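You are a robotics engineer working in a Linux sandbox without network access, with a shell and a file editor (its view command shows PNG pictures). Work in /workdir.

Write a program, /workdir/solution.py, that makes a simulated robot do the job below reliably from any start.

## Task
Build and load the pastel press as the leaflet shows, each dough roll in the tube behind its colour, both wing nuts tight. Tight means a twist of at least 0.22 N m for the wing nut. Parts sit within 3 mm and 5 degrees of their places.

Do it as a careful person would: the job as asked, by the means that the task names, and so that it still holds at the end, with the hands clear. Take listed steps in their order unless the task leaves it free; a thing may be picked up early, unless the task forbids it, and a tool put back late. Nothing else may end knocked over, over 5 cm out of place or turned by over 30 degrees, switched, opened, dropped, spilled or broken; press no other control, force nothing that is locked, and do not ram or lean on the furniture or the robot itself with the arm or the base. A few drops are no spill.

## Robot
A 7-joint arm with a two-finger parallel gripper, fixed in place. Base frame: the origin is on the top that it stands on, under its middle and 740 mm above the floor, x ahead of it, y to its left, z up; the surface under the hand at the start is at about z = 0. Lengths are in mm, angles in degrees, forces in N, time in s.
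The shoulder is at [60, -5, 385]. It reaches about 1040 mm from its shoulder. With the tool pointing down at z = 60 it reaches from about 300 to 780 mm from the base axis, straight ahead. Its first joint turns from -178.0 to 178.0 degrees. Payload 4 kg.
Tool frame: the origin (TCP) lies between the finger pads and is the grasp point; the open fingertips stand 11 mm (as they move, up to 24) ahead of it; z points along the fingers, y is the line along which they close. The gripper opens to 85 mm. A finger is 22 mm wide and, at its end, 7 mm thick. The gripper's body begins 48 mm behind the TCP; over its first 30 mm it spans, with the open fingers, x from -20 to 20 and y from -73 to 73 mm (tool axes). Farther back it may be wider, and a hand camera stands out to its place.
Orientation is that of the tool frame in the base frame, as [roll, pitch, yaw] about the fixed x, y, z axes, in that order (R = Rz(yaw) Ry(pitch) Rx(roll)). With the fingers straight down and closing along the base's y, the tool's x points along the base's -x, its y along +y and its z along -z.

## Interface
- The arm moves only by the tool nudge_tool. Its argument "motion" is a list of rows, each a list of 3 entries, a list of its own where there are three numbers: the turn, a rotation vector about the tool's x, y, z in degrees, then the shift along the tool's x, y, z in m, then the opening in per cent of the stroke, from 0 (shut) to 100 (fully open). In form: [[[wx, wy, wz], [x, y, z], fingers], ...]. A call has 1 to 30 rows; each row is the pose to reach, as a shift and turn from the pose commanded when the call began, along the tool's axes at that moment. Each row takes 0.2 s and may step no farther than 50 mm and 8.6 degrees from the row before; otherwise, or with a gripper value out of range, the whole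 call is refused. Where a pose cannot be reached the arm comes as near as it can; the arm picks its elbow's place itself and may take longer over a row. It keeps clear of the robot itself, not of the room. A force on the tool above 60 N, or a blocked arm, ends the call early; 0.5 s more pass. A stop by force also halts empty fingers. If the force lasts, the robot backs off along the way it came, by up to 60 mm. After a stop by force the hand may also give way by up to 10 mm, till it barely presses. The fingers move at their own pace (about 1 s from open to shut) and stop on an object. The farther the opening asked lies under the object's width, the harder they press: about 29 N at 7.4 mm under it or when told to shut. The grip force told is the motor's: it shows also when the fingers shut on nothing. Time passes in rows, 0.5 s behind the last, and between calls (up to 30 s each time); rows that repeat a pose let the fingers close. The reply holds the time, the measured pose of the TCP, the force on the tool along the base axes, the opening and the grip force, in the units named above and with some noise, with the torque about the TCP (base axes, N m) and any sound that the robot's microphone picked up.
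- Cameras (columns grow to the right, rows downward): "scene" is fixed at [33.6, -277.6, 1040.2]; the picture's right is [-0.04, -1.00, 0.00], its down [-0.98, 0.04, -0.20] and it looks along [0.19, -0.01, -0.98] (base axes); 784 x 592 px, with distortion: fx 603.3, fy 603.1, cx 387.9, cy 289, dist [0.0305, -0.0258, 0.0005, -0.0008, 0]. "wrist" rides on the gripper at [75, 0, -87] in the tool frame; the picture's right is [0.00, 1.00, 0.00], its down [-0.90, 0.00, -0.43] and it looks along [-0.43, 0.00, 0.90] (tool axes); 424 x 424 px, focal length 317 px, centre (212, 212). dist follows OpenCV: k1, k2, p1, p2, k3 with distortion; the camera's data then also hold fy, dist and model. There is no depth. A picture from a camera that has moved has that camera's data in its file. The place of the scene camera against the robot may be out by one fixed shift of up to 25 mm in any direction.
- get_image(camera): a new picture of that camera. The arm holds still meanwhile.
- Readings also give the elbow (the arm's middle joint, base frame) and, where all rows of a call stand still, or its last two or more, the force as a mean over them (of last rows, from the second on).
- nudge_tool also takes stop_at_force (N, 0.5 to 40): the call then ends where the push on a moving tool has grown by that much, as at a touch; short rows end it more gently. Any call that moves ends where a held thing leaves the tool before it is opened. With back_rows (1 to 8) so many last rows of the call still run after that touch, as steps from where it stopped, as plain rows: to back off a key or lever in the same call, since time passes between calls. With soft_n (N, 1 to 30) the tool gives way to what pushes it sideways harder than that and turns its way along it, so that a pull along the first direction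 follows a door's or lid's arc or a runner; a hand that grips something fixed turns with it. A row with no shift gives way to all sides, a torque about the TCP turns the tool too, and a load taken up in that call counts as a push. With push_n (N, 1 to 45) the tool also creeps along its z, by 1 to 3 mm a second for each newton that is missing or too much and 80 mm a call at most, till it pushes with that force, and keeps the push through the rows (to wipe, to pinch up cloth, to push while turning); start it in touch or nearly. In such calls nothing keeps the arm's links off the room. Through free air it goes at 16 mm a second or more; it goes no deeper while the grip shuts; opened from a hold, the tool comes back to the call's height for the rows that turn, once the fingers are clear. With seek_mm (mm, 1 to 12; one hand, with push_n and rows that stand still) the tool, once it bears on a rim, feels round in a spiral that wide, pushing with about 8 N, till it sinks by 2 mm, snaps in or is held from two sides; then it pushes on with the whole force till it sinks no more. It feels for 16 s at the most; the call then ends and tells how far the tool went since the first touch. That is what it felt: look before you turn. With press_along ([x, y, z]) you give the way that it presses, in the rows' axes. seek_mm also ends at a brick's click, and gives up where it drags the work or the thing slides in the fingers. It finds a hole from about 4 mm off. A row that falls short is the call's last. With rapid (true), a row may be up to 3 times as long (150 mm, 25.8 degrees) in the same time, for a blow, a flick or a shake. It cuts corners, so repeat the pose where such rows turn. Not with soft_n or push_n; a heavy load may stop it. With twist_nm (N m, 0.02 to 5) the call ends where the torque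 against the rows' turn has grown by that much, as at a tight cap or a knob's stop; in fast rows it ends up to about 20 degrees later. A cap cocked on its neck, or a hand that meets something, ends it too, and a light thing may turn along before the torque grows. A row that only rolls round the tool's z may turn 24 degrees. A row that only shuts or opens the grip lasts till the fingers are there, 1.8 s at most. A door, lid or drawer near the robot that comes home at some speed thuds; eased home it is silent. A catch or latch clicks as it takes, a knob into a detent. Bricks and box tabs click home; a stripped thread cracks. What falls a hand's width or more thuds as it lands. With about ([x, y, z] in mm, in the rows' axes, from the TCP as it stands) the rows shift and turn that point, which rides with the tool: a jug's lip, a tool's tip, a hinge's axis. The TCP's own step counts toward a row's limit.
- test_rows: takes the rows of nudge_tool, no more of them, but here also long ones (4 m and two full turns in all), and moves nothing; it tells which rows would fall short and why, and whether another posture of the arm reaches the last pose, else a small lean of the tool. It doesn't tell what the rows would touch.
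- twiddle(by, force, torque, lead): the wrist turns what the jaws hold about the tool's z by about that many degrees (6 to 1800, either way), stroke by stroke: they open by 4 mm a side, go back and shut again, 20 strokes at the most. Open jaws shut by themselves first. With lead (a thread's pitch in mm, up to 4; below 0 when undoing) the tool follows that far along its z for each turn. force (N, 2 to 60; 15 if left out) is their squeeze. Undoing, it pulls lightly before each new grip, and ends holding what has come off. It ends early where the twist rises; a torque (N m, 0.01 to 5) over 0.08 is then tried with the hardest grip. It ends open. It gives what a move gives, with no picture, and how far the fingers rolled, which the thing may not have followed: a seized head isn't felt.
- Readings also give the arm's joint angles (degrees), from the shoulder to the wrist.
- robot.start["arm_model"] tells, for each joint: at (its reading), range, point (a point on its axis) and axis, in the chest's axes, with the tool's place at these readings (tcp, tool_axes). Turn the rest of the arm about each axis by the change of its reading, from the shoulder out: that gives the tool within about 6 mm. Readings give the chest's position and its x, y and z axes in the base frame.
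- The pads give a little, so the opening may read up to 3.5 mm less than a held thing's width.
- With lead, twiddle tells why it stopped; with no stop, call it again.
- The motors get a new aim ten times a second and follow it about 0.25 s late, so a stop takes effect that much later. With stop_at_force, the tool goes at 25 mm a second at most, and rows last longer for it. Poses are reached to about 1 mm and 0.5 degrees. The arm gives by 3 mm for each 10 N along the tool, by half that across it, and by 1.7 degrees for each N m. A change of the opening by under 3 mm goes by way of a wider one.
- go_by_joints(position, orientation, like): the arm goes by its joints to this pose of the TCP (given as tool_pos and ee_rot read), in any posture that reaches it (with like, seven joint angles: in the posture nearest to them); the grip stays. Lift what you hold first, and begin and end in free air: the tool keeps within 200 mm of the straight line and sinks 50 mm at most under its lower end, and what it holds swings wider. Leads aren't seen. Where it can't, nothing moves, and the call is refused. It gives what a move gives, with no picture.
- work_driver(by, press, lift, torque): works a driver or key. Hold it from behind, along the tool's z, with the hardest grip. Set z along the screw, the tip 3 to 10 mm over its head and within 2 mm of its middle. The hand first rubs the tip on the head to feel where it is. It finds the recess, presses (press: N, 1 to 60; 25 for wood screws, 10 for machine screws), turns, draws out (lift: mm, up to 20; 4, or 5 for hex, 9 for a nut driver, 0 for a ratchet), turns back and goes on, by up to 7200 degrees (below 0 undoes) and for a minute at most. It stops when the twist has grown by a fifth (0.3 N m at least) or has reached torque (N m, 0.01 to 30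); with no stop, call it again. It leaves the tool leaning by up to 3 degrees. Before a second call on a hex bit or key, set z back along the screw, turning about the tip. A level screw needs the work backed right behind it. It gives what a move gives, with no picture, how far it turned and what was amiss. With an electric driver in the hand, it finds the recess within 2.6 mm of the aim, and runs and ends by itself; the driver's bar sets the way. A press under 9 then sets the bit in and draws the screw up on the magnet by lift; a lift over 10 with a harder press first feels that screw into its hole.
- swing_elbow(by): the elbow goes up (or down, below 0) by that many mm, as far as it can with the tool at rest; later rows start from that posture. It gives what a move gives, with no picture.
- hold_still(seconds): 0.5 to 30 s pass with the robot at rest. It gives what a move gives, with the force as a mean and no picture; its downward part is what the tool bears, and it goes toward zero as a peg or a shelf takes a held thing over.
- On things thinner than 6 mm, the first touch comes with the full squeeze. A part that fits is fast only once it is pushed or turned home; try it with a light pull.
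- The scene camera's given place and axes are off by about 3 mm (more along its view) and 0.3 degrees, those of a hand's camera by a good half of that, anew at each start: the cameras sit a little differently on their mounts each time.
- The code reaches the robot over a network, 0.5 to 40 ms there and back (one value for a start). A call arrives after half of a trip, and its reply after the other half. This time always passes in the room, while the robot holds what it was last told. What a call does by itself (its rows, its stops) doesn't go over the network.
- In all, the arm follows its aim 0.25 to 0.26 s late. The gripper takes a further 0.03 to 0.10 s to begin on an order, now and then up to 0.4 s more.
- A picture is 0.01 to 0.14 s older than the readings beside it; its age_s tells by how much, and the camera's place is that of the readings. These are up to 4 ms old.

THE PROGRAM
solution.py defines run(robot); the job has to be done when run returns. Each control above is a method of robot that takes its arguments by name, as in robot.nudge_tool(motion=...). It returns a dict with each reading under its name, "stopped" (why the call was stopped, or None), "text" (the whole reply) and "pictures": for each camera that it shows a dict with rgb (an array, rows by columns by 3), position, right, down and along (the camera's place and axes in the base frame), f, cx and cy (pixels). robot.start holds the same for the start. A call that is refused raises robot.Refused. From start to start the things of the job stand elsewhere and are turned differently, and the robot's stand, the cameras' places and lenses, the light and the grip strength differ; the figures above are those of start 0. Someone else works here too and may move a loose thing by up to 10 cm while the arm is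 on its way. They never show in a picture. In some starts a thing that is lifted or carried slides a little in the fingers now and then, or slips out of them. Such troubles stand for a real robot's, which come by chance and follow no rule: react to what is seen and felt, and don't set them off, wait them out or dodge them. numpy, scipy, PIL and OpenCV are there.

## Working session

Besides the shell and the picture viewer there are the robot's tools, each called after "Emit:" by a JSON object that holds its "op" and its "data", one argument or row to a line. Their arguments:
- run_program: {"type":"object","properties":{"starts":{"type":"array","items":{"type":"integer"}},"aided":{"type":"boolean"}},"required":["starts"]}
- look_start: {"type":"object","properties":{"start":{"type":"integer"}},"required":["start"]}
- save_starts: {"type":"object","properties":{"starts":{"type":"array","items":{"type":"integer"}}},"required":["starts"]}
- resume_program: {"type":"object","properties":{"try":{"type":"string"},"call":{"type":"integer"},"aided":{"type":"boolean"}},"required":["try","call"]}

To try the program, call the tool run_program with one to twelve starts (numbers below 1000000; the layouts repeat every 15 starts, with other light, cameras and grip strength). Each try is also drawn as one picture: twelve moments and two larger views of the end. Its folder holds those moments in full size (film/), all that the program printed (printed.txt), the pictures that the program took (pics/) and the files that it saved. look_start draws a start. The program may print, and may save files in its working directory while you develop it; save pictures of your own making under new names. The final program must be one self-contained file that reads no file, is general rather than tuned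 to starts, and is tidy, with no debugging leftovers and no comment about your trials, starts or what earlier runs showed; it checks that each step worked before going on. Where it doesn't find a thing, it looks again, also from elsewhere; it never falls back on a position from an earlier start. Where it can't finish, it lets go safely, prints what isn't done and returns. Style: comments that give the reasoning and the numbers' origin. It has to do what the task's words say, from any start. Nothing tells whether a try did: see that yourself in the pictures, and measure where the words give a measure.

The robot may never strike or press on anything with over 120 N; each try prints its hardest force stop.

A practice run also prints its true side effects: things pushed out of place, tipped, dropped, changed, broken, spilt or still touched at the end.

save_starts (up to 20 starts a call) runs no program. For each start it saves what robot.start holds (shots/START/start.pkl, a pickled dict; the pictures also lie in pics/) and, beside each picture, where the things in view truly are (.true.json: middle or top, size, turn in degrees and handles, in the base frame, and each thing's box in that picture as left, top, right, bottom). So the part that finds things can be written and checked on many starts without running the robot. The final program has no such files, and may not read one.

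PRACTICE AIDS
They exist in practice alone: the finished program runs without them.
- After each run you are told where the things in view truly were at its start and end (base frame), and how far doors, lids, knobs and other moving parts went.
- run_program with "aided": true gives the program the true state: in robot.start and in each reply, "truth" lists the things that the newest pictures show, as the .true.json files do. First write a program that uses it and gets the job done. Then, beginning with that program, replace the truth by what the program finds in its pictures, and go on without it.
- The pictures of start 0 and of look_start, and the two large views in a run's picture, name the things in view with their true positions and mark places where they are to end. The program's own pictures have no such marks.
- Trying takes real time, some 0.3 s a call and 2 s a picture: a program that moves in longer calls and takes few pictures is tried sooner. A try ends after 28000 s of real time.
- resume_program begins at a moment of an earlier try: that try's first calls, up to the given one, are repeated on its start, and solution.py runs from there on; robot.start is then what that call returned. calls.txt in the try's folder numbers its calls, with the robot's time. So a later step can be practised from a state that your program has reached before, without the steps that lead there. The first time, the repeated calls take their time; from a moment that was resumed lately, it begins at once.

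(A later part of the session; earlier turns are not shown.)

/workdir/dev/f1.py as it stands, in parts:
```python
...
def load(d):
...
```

```bash
cd /workdir && cat dev/xnut.py; ls runs | tail -30; cat dev/state.py; cat dev/p2.py; cat dev/b4.py
```

```text
import numpy as np
np.set_printoptions(precision=2,suppress=True,linewidth=200)
def run(robot):
    f=open('x.txt','w')
    def P(*a): print(*a,file=f,flush=True)
    def go(tag,rows,**kw):
        r=robot.nudge_tool(motion=[[[0,0,float(a)],[0,0,z/1000],o/0.85] for a,z,o in rows],**kw)
        P(tag,'t%.0f'%r['t'],r['tool_pos'],'yaw',r['ee_rot'][2],'F',r.get('mean force',r['contact_force']),'tz',r['wrist_torque'][2],'w',r['grip_width'],'j3,7',r['joint angles'][2],r['joint angles'][6],(r['stopped'] or '')[8:60],r['text'].split('\n')[-1][:80] if 'sound' in r['text'].lower() or 'hear' in r['text'].lower() else '')
        return r
    def truth():
        T=robot.get_image(camera='wrist')['truth']
        P('   ',[(t['name'][-4:],t['centre'],t['yaw'],t['tilt'],t['foot_top_z']) for t in T if t['name'][-4:] in('base',' bar') or 'nut' in t['name'] and t['centre'][2]>60])
    go('feel',[(0,k,14) for k in range(1,12)],stop_at_force=3); truth()
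    for k in range(3):
        go('turn',[(a,0,14) for a in range(15,91,15)]+[(90,0,14)]*2,push_n=4,twist_nm=0.15)
        go('pull',[(0,-0.5*k,14) for k in range(1,9)]+[(0,-4,14)]*2,stop_at_force=8); truth()
        go('back',[(0,0.5*k,14) for k in range(1,9)],stop_at_force=5)
    go('open',[(0,0,58)]*2)
    go('down',[(0,6,58)]*3)
    go('return',[(-a,0,58) for a in range(20,271,20)][:8]+[(-160,0,58)]*2)
    go('return',[(-a,0,58) for a in range(20,101,20)]+[(-100,0,58)]*2); truth()
    for k in range(22):
        go('fork',[(0,0,28)]*2)
        r=go('stroke',[(a,0,28) for a in range(15,181,15)]+[(180,0,28)]*2,twist_nm=0.1)
        if k%3==0 or r['stopped']: truth()
        if r['stopped']: break
        go('open',[(0,0,58)]*2)
        go('return',[(-a,0,58) for a in range(15,181,15)]+[(-180,0,58)]*2)
    for k in range(12):
        r=go('tight',[(a,0,28) for a in range(2,11,2)]+[(10,0,28)]*2)
        if abs(r['wrist_torque'][2])>0.4: break
    truth()
    go('open',[(0,0,58)]*2); go('up',[(0,-20,58),(0,-40,58),(0,-40,58)]); truth()
002_start5
003_start0
004_start2
005_start5
006_start2
007_start2
008_start15
008_start16
008_start18
009_start17
009_start19
009_start20
009_start21
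009_start22
009_start23
009_start24
009_start25
009_start26
009_start27
009_start28
009_start29
010_start2
011_start8
012_start8
013_start2
013_start4
013_start8
013_start9
014_start4
import sys; sys.path.insert(0,'/workdir/dev')
from f1 import *
import lib
class FakeRobot:
    def __init__(s,st): s.start=st
BY={m.name:m for m in (BOARD,RACK,BASE,SLAB,BLOCK,BAR,TUBE,ROLL,RAM,NUT)}
def job_for(n):
    d=glob.glob(f'runs/00[89]_start{n}')[0]; st,views,truth=load(d)
    job=Job(FakeRobot(st)); room=job.room; f=f'dev/cache/{n}.pkl'
    try:
        B,things=L(f); room.set_board(B)
        room.things+=[Thing(BY[m],T,c) for m,T,c in things]
        room.rack=next(t for t in room.things if t.model is RACK); room.press=[t for t in room.things if t.model is BASE]
    except FileNotFoundError:
        room.set_board(find_board(views)); job.scout.take_stock(views,0.45); job.scout.take_stock(views,0.3)
        pickle.dump((room.board.T,[(t.model.name,t.T,t.colour) for t in room.things if t is not room.board]),open(f,'wb'))
    room.set_clutter(Clutter(views,room))
    return job
if __name__=='__main__':
    for n in sys.argv[1:]: print(n,[(m.name,c) for m,c in job_for(n).scout.missing()])
import sys; sys.path.insert(0,'/workdir/dev')
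from state import *
for n in sys.argv[1:]:
    job=job_for(n); room=job.room; pl=job.planner; base=room.press[0]; out=f'{n}:'; t00=time.time()
    def put(model,colour,seat):
        global out
        for k in range(4):
            t0=time.time()
            things=[t for t in room.things if t.model is model and t.colour==colour and t not in room.press]
            thing=things[0]; cost,grip,to=pl.choose(thing,seat)
            if grip is None: out+=f' [{model.name} FAIL]'; break
            lean=angle_between((grip.T@grip.G)[:3,2],-Z)
            out+=f' {model.name[:3] if k==0 else ""}{">" if to is not seat else ""}{cost:.0f}/{lean:.0f}°'+(f'({time.time()-t0:.0f}s)' if time.time()-t0>2 else '')
            thing.T=to.T
            if to is seat: break
        thing.T=seat.T; room.press.append(thing); return thing
    put(SLAB,None,Seat(base,shift(0,0,PLATE_TOP),4))
    block=put(BLOCK,None,Seat(base,shift(0,0,SLAB_TOP),106))
    tubes=[put(TUBE,None,Seat(block,shift(x,0,0),22)) for x in BORES]
    for t,c in zip(tubes,DOUGH): put(ROLL,c,Seat(t,np.eye(4),55,33))
    for t in tubes: put(RAM,None,Seat(t,shift(0,0,38),17))
    put(BAR,None,Seat(base,shift(0,0,RAM_TOP),28))
    for x in STUDS: put(NUT,None,Seat(base,shift(x,0,BAR_TOP),12,12))
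    print(out,f'{time.time()-t00:.0f}s',flush=True)
import sys; sys.path.insert(0,'/workdir/dev')
from state import *
for n in range(15,30):
    st,views,truth=load(glob.glob(f'runs/00[89]_start{n}')[0])
    job=job_for(n); base=job.room.press[0]; B=job.room.board.T
    vs=job.finder.facing(views,base); ot=job.finder.others(base)
    res=[]
    for a,b in product((-1.5,0,1.5),repeat=2):
        T=fit(vs,BASE,moved_about(base.T,apply(base.T,(0,0,18)),np.r_[0,0,0,a,b,0]),(6,6,3,4,4,6),ot,(5,3,2,1.5,1.5))
        res.append((support(vs,BASE,T,ot)[0],T))
    s,T=max(res,key=lambda r:r[0]); t=[u for u in truth if 'base' in u['name']]
    feet=apply(T,[(x,y,0) for x in (-100,100) for y in (-45,45)]); fb=apply(inverse(B),feet)
    on=np.minimum(380-np.abs(fb[:,0]),115-np.abs(fb[:,1]))
    print(n%15,'%.2f>%.2f'%(support(vs,BASE,base.T,ot)[0],s),'nbest',sum(r[0]>s-0.01 for r in res),'z %.1f'%T[2,3],'tilt(base axes)',np.degrees(T[2,:2]).round(1),'feet z',feet[:,2].round(1),'on',on.round(0),t and (t[0]['tilt'],t[0]['foot_top_z'],(apply(T,(0,0,70))-t[0]['centre']).round(1)))
```

```bash
cd /workdir && ls runs/018*/ runs/017*/ 2>/dev/null | head -30; tail -60 runs/018*/notes.txt | cut -c1-220; nproc; free -g
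```

```text
2
               total        used        free      shared  buff/cache   available
Mem:               3           0           3           0           0           3
Swap:              0           0           0tail: cannot open 'runs/018*/notes.txt' for reading: No such file or directory
```

```bash
cd /workdir && ls -t runs | head -5; for d in $(ls -td runs/01[4-9]* ); do echo $d; ls $d; done; d=$(ls -td runs/01[4-9]* | head -1); cut -c1-230 $d/x.txt | head -120
```

```text
014_start4
013_start9
013_start4
013_start8
013_start2
runs/014_start4
calls.txt
film
film.png
pics
printed.txt
solution.py
x.txt
feel t795 [268.6, -271.0, 176.0] yaw 40.1 F [-0.2, -0.2, 0.2] tz -0.01 w 21.9 j3,7 16.6 107.0 in row 8: the force on the tool changed by as much a 
    [('base', [181.0, -276.0, 77.0], -177.0, 1, [4.0, 149.0]), (' bar', [179.0, -275.0, 126.0], -177.0, 1, [116.0, 136.0]), (' nut', [268.0, -271.0, 160.0], 40.0, 1, [148.0, 172.0])]
turn t798 [270.1, -271.2, 174.6] yaw -50.1 F [2.77, -0.01, 4.37] tz -0.02 w 21.9 j3,7 39.7 38.6  
pull t801 [268.4, -271.2, 176.9] yaw -50.0 F [-0.34, 0.25, -0.36] tz 0.0 w 21.9 j3,7 40.2 38.2  
    [('base', [181.0, -276.0, 77.0], -177.0, 1, [4.0, 149.0]), (' bar', [179.0, -275.0, 126.0], -177.0, 1, [116.0, 136.0])]
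back t802 [268.3, -271.4, 176.2] yaw -50.0 F [0.2, 0.1, 0.6] tz 0.01 w 21.9 j3,7 40.0 38.3 in row 4: the force on the tool changed by as much a 
turn t806 [271.0, -271.7, 172.6] yaw -140.3 F [4.73, -1.01, 2.28] tz 0.0 w 21.9 j3,7 61.8 -33.7  
pull t808 [268.8, -270.8, 175.6] yaw -140.3 F [2.16, -0.65, 1.38] tz -0.02 w 21.9 j3,7 62.4 -34.3  
    [('base', [181.0, -276.0, 77.0], -177.0, 1, [4.0, 149.0]), (' bar', [180.0, -275.0, 126.0], -177.0, 1, [116.0, 136.0]), (' nut', [269.0, -270.0, 160.0], -141.0, 1, [147.0, 172.0])]
back t811 [270.3, -271.3, 172.8] yaw -140.2 F [2.8, -1.7, -0.5] tz -0.03 w 21.9 j3,7 61.9 -34.1 in row 8: the force on the tool changed by as much a 
turn t814 [270.1, -270.4, 172.2] yaw 130.1 F [4.34, 0.74, 3.82] tz 0.06 w 21.9 j3,7 78.6 -112.0  
pull t816 [269.8, -270.4, 172.8] yaw 130.1 F [3.21, -0.1, -4.73] tz 0.05 w 21.9 j3,7 78.7 -111.9  
    [('base', [180.0, -275.0, 77.0], -177.0, 1, [4.0, 149.0]), (' bar', [180.0, -275.0, 126.0], -177.0, 1, [116.0, 137.0]), (' nut', [270.0, -271.0, 157.0], 125.0, 1, [145.0, 169.0])]
back t819 [270.3, -270.4, 172.3] yaw 130.1 F [2.7, 0.8, 0.5] tz 0.01 w 21.9 j3,7 78.6 -112.2 in row 8: the force on the tool changed by as much a 
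open t820 [268.5, -271.2, 172.2] yaw 130.1 F [0.26, 0.08, 0.01] tz 0.0 w 57.5 j3,7 78.8 -112.4  
down t821 [268.3, -270.5, 166.0] yaw 130.1 F [-0.15, -0.08, 0.18] tz -0.01 w 57.5 j3,7 77.9 -111.7  
return t824 [269.0, -270.8, 166.2] yaw -70.0 F [0.37, 0.01, 0.17] tz 0.01 w 57.5 j3,7 -7.0 -25.8  
return t826 [268.2, -270.5, 166.0] yaw 29.7 F [0.36, -0.1, 0.5] tz -0.02 w 57.5 j3,7 -55.9 27.9  
    [('base', [181.0, -275.0, 77.0], -177.0, 1, [4.0, 149.0]), (' bar', [180.0, -275.0, 126.0], -177.0, 1, [116.0, 136.0]), (' nut', [271.0, -271.0, 157.0], 125.0, 1, [144.0, 169.0])]
fork t828 [268.8, -272.2, 166.7] yaw 29.6 F [0.82, -1.47, 1.02] tz 0.03 w 47.7 j3,7 -55.9 27.9  
stroke t832 [271.1, -270.0, 166.7] yaw -150.3 F [5.82, 3.67, 1.01] tz 0.03 w 47.7 j3,7 3.5 -95.4  
    [('base', [180.0, -276.0, 77.0], -177.0, 2, [3.0, 150.0]), (' bar', [179.0, -275.0, 126.0], -177.0, 2, [115.0, 137.0]), (' nut', [269.0, -271.0, 157.0], -54.0, 2, [144.0, 169.0])]
open t834 [272.5, -270.2, 165.6] yaw -150.8 F [0.33, 0.32, -0.11] tz -0.03 w 57.9 j3,7 3.7 -95.9  
return t837 [268.0, -271.1, 166.0] yaw 29.8 F [0.2, 0.14, 0.39] tz 0.03 w 57.9 j3,7 -46.8 36.1  
fork t838 [268.9, -272.3, 166.8] yaw 29.8 F [0.86, -1.92, 0.77] tz 0.01 w 47.7 j3,7 -46.8 36.1  
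stroke t843 [271.2, -270.5, 166.8] yaw -150.1 F [5.16, 3.41, 0.08] tz -0.02 w 47.7 j3,7 5.5 -92.9  
open t845 [272.5, -270.6, 166.0] yaw -150.2 F [0.1, 0.2, -0.09] tz -0.01 w 57.8 j3,7 5.6 -93.0  
return t848 [268.1, -270.4, 166.7] yaw 29.9 F [-0.13, -0.1, 0.22] tz -0.03 w 57.8 j3,7 -43.9 38.1  
fork t849 [269.1, -272.3, 167.6] yaw 29.8 F [0.91, -2.07, 0.72] tz 0.0 w 47.4 j3,7 -43.9 38.1  
stroke t853 [271.4, -270.7, 166.7] yaw -150.0 F [5.45, 0.11, 0.53] tz -0.03 w 47.4 j3,7 6.6 -91.5  
open t854 [271.7, -270.7, 166.4] yaw -150.1 F [0.02, 0.09, 0.01] tz 0.0 w 58.1 j3,7 6.6 -91.6  
return t858 [268.7, -270.7, 166.3] yaw 29.9 F [-0.04, 0.07, 0.4] tz -0.01 w 58.1 j3,7 -42.4 39.1  
fork t859 [269.6, -272.2, 167.1] yaw 29.9 F [0.77, -1.98, 0.76] tz -0.02 w 47.5 j3,7 -42.4 39.1  
stroke t862 [270.9, -271.1, 166.2] yaw -150.3 F [4.82, 1.05, -0.2] tz 0.02 w 47.5 j3,7 7.3 -90.5  
    [('base', [180.0, -276.0, 77.0], -177.0, 1, [4.0, 149.0]), (' bar', [179.0, -275.0, 126.0], -177.0, 1, [116.0, 137.0]), (' nut', [270.0, -272.0, 154.0], 125.0, 1, [142.0, 166.0])]
open t864 [271.1, -271.1, 166.1] yaw -150.8 F [0.05, -0.13, 0.12] tz -0.01 w 58.0 j3,7 7.3 -90.7  
return t868 [268.5, -270.7, 166.5] yaw 29.8 F [0.37, 0.39, -0.19] tz 0.03 w 58.0 j3,7 -42.1 40.2  
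fork t869 [269.1, -272.3, 167.1] yaw 29.7 F [0.91, -1.63, 0.71] tz -0.02 w 47.4 j3,7 -42.1 40.2  
stroke t873 [270.2, -271.0, 166.8] yaw -150.6 F [4.45, 0.29, 0.47] tz 0.01 w 47.4 j3,7 8.6 -90.2  
open t874 [270.2, -271.1, 166.5] yaw -150.6 F [0.81, 0.07, -0.52] tz -0.02 w 58.0 j3,7 8.7 -90.2  
return t878 [268.0, -271.0, 166.5] yaw 29.7 F [-0.14, 0.32, -0.06] tz -0.03 w 58.0 j3,7 -41.8 39.5  
fork t879 [268.8, -272.2, 167.1] yaw 29.6 F [0.92, -1.94, 0.69] tz -0.05 w 47.6 j3,7 -41.8 39.4  
stroke t882 [270.7, -271.0, 166.6] yaw -150.5 F [4.94, 1.17, 0.06] tz 0.01 w 47.6 j3,7 8.4 -90.2  
open t884 [271.1, -271.0, 166.2] yaw -150.9 F [0.15, 0.1, 0.15] tz -0.04 w 58.0 j3,7 8.6 -90.6  
return t888 [268.1, -270.8, 166.2] yaw 30.0 F [0.0, 0.22, 0.4] tz -0.01 w 58.0 j3,7 -42.4 39.7  
fork t889 [269.2, -272.2, 166.6] yaw 29.9 F [0.69, -2.05, 0.63] tz -0.02 w 47.5 j3,7 -42.4 39.7  
stroke t893 [270.9, -271.0, 166.4] yaw -150.5 F [4.38, 0.67, -0.03] tz 0.04 w 47.5 j3,7 8.1 -90.4  
    [('base', [180.0, -276.0, 77.0], -178.0, 1, [4.0, 149.0]), (' bar', [179.0, -275.0, 126.0], -177.0, 1, [116.0, 136.0]), (' nut', [270.0, -272.0, 151.0], -57.0, 1, [139.0, 164.0])]
open t894 [270.9, -271.0, 166.3] yaw -150.6 F [0.25, 0.12, 0.04] tz -0.01 w 57.8 j3,7 8.2 -90.5  
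return t898 [268.5, -270.5, 166.4] yaw 29.7 F [0.13, -0.13, -0.02] tz -0.01 w 57.8 j3,7 -41.7 39.6  
fork t899 [269.5, -271.8, 167.3] yaw 29.6 F [0.76, -1.58, 0.99] tz -0.06 w 47.5 j3,7 -41.7 39.6  
stroke t903 [270.4, -271.1, 166.4] yaw -150.3 F [3.97, -0.29, -0.06] tz 0.0 w 47.5 j3,7 8.4 -89.2  
open t904 [270.3, -271.1, 166.4] yaw -150.5 F [0.09, -0.05, 0.26] tz 0.0 w 58.0 j3,7 8.5 -89.4  
return t908 [269.0, -270.7, 166.2] yaw 30.0 F [0.07, 0.01, 0.0] tz 0.0 w 58.0 j3,7 -41.2 40.4  
fork t909 [269.5, -271.7, 166.7] yaw 29.9 F [0.71, -1.64, 0.56] tz 0.0 w 47.7 j3,7 -41.2 40.3  
stroke t913 [269.6, -271.3, 166.1] yaw -150.5 F [4.21, -1.15, -0.24] tz 0.04 w 47.7 j3,7 9.9 -88.5  
open t915 [269.9, -271.3, 165.8] yaw -151.0 F [0.27, -0.29, 0.03] tz 0.0 w 58.0 j3,7 10.1 -88.9  
return t918 [268.7, -270.8, 166.6] yaw 29.7 F [0.14, -0.11, 0.4] tz 0.01 w 58.0 j3,7 -41.2 40.1  
fork t919 [269.1, -272.0, 167.1] yaw 29.6 F [0.6, -1.49, 0.58] tz -0.02 w 47.7 j3,7 -41.2 40.1  
stroke t923 [270.1, -271.0, 166.2] yaw -150.3 F [4.23, -0.47, -0.12] tz 0.02 w 47.7 j3,7 8.3 -89.4  
    [('base', [179.0, -276.0, 77.0], -177.0, 1, [4.0, 149.0]), (' bar', [178.0, -275.0, 126.0], -177.0, 1, [116.0, 136.0]), (' nut', [270.0, -271.0, 149.0], 122.0, 1, [137.0, 161.0])]
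open t924 [270.1, -271.0, 166.1] yaw -150.5 F [0.27, 0.12, 0.21] tz 0.0 w 58.0 j3,7 8.4 -89.6  
return t928 [268.3, -270.9, 166.6] yaw 29.9 F [0.16, 0.05, 0.14] tz -0.02 w 58.0 j3,7 -41.5 40.3  
fork t929 [268.6, -271.9, 167.1] yaw 29.8 F [0.56, -1.68, 0.77] tz 0.01 w 47.8 j3,7 -41.5 40.3  
stroke t933 [270.2, -271.1, 166.3] yaw -150.4 F [4.36, 0.64, 0.34] tz 0.01 w 47.8 j3,7 8.6 -89.7  
open t935 [270.4, -271.2, 166.1] yaw -150.9 F [0.06, 0.34, -0.15] tz 0.02 w 58.4 j3,7 8.8 -90.1  
return t938 [268.6, -270.5, 165.6] yaw 29.9 F [-0.18, 0.16, 0.25] tz -0.03 w 58.4 j3,7 -42.5 39.1  
fork t939 [269.3, -271.6, 166.4] yaw 29.8 F [0.63, -1.66, 0.6] tz 0.02 w 47.5 j3,7 -42.5 39.0  
stroke t944 [269.3, -271.2, 166.0] yaw -150.4 F [3.31, -1.26, 0.3] tz 0.02 w 47.5 j3,7 7.3 -90.2  
open t945 [268.3, -270.6, 166.6] yaw -150.2 F [0.91, -0.3, -0.83] tz 0.01 w 58.4 j3,7 7.7 -90.4  
return t948 [268.2, -270.5, 166.2] yaw 29.9 F [0.01, 0.06, 0.17] tz 0.03 w 58.4 j3,7 -42.9 39.1  
fork t950 [268.8, -271.7, 166.8] yaw 29.8 F [0.92, -1.61, 0.65] tz 0.01 w 47.6 j3,7 -42.9 39.1  
stroke t953 [268.7, -270.9, 166.3] yaw -66.9 F [0.7, 0.5, 0.6] tz -0.04 w 47.6 j3,7 -16.5 -30.0 in row 8: the torque grew by the amount asked; the c 
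    [('base', [179.0, -275.0, 77.0], -177.0, 1, [4.0, 149.0]), (' bar', [179.0, -275.0, 128.0], -178.0, 1, [119.0, 138.0])]
tight t954 [268.8, -270.9, 166.3] yaw -76.9 F [-0.03, -0.1, 0.3] tz 0.05 w 47.6 j3,7 -13.9 -36.4  
tight t956 [268.9, -270.9, 166.2] yaw -87.0 F [0.16, -0.12, -0.02] tz 0.08 w 47.6 j3,7 -10.9 -43.2  
tight t958 [269.0, -270.9, 166.2] yaw -97.0 F [-0.05, -0.01, 0.11] tz 0.1 w 47.6 j3,7 -8.0 -49.8  
tight t960 [269.1, -270.9, 166.1] yaw -106.9 F [-0.65, -0.27, 0.08] tz 0.08 w 47.6 j3,7 -5.0 -56.6  
tight t962 [269.2, -270.9, 166.1] yaw -116.9 F [1.1, -1.83, -0.08] tz 0.07 w 47.6 j3,7 -3.6 -65.7  
tight t964 [269.5, -271.0, 166.1] yaw -126.9 F [1.33, -2.62, 0.24] tz 0.06 w 47.6 j3,7 -0.7 -72.3  
tight t966 [269.5, -271.0, 166.0] yaw -136.6 F [3.28, -1.22, 0.23] tz 0.09 w 47.6 j3,7 2.1 -78.7  
tight t968 [269.5, -271.1, 166.0] yaw -146.9 F [4.33, -0.6, -0.21] tz 0.11 w 47.6 j3,7 5.3 -85.9  
tight t970 [269.6, -271.2, 166.0] yaw -156.8 F [1.81, -2.4, 0.0] tz 0.03 w 47.6 j3,7 8.3 -92.6  
tight t972 [269.6, -271.3, 165.9] yaw -166.7 F [2.59, -1.04, 0.0] tz 0.08 w 47.6 j3,7 11.8 -100.1  
tight t974 [269.5, -271.3, 165.9] yaw -176.8 F [2.38, -2.9, -0.1] tz 0.07 w 47.6 j3,7 14.6 -106.8  
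tight t976 [269.3, -271.4, 165.9] yaw 173.0 F [2.81, -2.83, 0.12] tz 0.1 w 47.6 j3,7 17.6 -113.6  
    [('base', [178.0, -275.0, 77.0], -177.0, 1, [4.0, 149.0]), (' bar', [178.0, -274.0, 130.0], -177.0, 2, [118.0, 142.0]), (' nut', [269.0, -271.0, 147.0], -96.0, 1, [135.0, 159.0])]
open t977 [269.0, -271.3, 166.5] yaw 173.0 F [0.53, 0.02, -0.21] tz -0.01 w 58.4 j3,7 17.9 -113.8  
up t978 [267.5, -270.9, 206.9] yaw 173.0 F [-0.2, 0.5, -1.3] tz 0.02 w 58.4 j3,7 20.1 -118.2  
    [('base', [179.0, -275.0, 77.0], -177.0, 1, [4.0, 149.0]), (' bar', [178.0, -274.0, 130.0], -177.0, 2, [118.0, 142.0]), (' nut', [269.0, -271.0, 147.0], -96.0, 1, [135.0, 159.0])]
```

```bash
cd /workdir && cat dev/f1.py | head -30; cat dev/lib.py | head -60; sed -i 's/^    job=Job(FakeRobot(st)); room=job.room/    job=Job(FakeRobot(st)); room=job.room/' dev/state.py; python3 - <<'P'
import pickle,numpy as np,math
for n in range(15,30):
    B,things=pickle.load(open(f'/workdir/dev/cache/{n}.pkl','rb'))
    T=[t for m,t,c in things if m=='base'][0]
    out=[]
    for x in (-92,0,92):
        p=(T@[x,0,0,1])[:2]-[60,-5]; out.append('r%4.0f b%4.0f'%(np.linalg.norm(p),math.degrees(math.atan2(p[1],p[0]))))
    L=np.linalg.inv(B)@T
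    print(n%15,out,'on board',L[:3,3].round(0),round(math.degrees(math.atan2(L[1,0],L[0,0]))),'board',B[:2,3].round(0),round(math.degrees(math.atan2(B[1,0],B[0,0]))))
P
```

```text
import sys; sys.path.insert(0,'/workdir/dev')
from lib import *
import time
def load(d):
    recs=list(records('/workdir/'+d)); st=recs[0][3]
    views=[View(r['pictures']['wrist']) for n,name,kw,r in recs if name=='get_image' and 'wrist' in r['pictures']]
    for v in views: v.hand=hand_in_view(v.tool,85)
    cast=colour_cast(views)
    for v in views: v.tone-=cast.astype('f4')
    truth=list(st['truth'])
    for r in recs:
        for t in r[3].get('truth',[]):
            if 'nut' in t['name'] and not any(u['centre']==t['centre'] for u in truth): truth.append(t)
    return st,views,truth
if __name__=='__main__':
  for d in sorted(glob.glob('runs/00[89]_*'),key=lambda d:d[-2:]):
    if len(sys.argv)>1 and d[-2:] not in sys.argv[1:]: continue
    st,views,truth=load(d); t0=time.time()
    room=Room(None); B=find_board(views)
    room.set_board(B); f=Finder(room); grid_=Map(B,(-620,620),(-400,250),3)
    out=f'{d[-2:]} board {support(views,BOARD,B,STAND)[0]:.2f}'
    for model,col,n in [(m,None,n) for m,n in ((BASE,1),(RACK,1),(BLOCK,1),(BAR,1),(SLAB,1),(TUBE,4))]+[(ROLL,c,1) for c in DOUGH]+[(RAM,None,4),(NUT,None,2)]:
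        c=f.candidates(views,model,col,grid_,n+3); out+=f' |{(col or model.name)[:3]}'
        k=0
        for s,t in c:
            if any(np.linalg.norm(t.middle-u.middle)<14 and u.model is model for u in room.things): continue
            tr=[u for u in truth if model.name in u['name']]
            e=min([np.linalg.norm(t.middle-u['centre']) for u in tr]+[99])
            if k<n:
                room.things.append(t)
import glob,pickle,sys
for f in sorted(glob.glob('/workdir/src/[0-9]*.py')): exec(compile(open(f).read(),f,'exec'))
def note(*a): pass
def show(*a): pass
np.set_printoptions(precision=2,suppress=True,linewidth=200)
def L(f): return pickle.load(open(f,'rb'))
def save(f,im): cv2.imwrite(f,np.clip(im,0,255).astype('u1')[...,::-1])
def draw(v,things,s=2,others=(),crop=None,label=None):
    im=cv2.resize(np.clip(v.rgb,0,255).astype('u1'),None,fx=s,fy=s,interpolation=cv2.INTER_CUBIC)
    allp=[]
    for t in things:
        ot=[q for u in things if u is not t for q in u.solids()]+list(others)
        P,px,n=v.contour(t.model,t.T,ot)
        if not len(P): continue
        allp.append(px)
        o,w=v.find_edges(px,n,1.5)
        for p,oo,ww in zip(px,o,w):
            q=np.round((p+0.5)*s-0.5).astype(int)
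            c=(0,255,0) if ww>0 and abs(oo)<0.5 else ((255,255,0) if ww>0 and abs(oo)<1.2 else (255,0,0))
            im[q[1]:q[1]+1+(s>2),q[0]:q[0]+1+(s>2)]=c
    if crop:
        c=v.project(things[0].middle)*s; h=crop*s//2
        im=np.pad(im,((h*2,h*2),(h*2,h*2),(0,0)))
        c=np.clip(c,-h,424*s+h).astype(int)+2*h
        im=im[c[1]-h:c[1]+h,c[0]-h:c[0]+h].copy()
    if label: cv2.putText(im,label,(3,12),0,0.45,(255,0,255))
    return im
def grid(ims,cols):
    h=max(i.shape[0] for i in ims);w=max(i.shape[1] for i in ims)
    W=np.zeros((h*((len(ims)+cols-1)//cols),w*cols,3),'u1')
    for k,i in enumerate(ims): W[k//cols*h:k//cols*h+i.shape[0],k%cols*w:k%cols*w+i.shape[1]]=i
    return W
def desc(T): return '%s yaw %.2f tilt %s'%(T[:3,3],heading(T[:3,0]),np.degrees(T[:2,2]))
def records(run):
    f=open(glob.glob(f'/workdir/runs/{run}*')[0]+'/log.pkl','rb') if not run.startswith('/') else open(run+'/log.pkl','rb')
    while True:
        try: yield pickle.load(f)
        except Exception: return
def reading(r): return pose(r['tool_pos'],Rotation.from_euler('xyz',r['ee_rot'],degrees=True).as_matrix())
0 ['r 247 b -44', 'r 230 b -66', 'r 248 b -88'] on board [ -34. -110.    5.] -66 board [ 263. -249.] -90
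1 ['r 275 b  -5', 'r 351 b -15', 'r 433 b -21'] on board [ -0. -45.  10.] 0 board [431. -63.] -45
2 ['r 279 b  -5', 'r 354 b -15', 'r 436 b -21'] on board [  1. -44.   8.] 0 board [433. -63.] -45
3 ['r 372 b  13', 'r 455 b   7', 'r 541 b   3'] on board [ 160. -214.   -8.] -16 board [352. 264.] 0
4 ['r 341 b -51', 'r 297 b -66', 'r 277 b -84'] on board [-67. -96.   9.] -87 board [ 276. -344.] -91
5 ['r 254 b -44', 'r 337 b -36', 'r 424 b -31'] on board [  29. -169.    4.] 31 board [433. -62.] -45
6 ['r 372 b  43', 'r 336 b  29', 'r 323 b  13'] on board [   3. -106.    6.] -77 board [352. 263.] 0
7 ['r 297 b  49', 'r 364 b  38', 'r 441 b  31'] on board [ -2. -45.   6.] 0 board [350. 263.] 0
8 ['r 441 b   0', 'r 471 b -11', 'r 515 b -20'] on board [ -75. -169.    4.] 104 board [ 448. -261.] 180
9 ['r 569 b  74', 'r 481 b  71', 'r 395 b  67'] on board [ -0. -45.   8.] 0 board [261. 449.] -90
10 ['r 377 b  37', 'r 337 b  24', 'r 318 b   8'] on board [  28. -128.    5.] -83 board [344. 262.] -2
11 ['r 279 b -87', 'r 308 b -70', 'r 358 b -56'] on board [-57. -97.   7.] 84 board [ 264. -350.] -90
12 ['r 185 b  10', 'r 254 b  26', 'r 335 b  35'] on board [ -12. -156.    5.] 59 board [300. 262.] 0
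13 ['r 288 b -92', 'r 300 b -74', 'r 338 b -59'] on board [ -46. -112.   -1.] 90 board [ 256. -338.] -89
14 ['r 228 b -33', 'r 258 b -12', 'r 312 b   3'] on board [-38. -84.   5.] 95 board [399. -26.] -45
```

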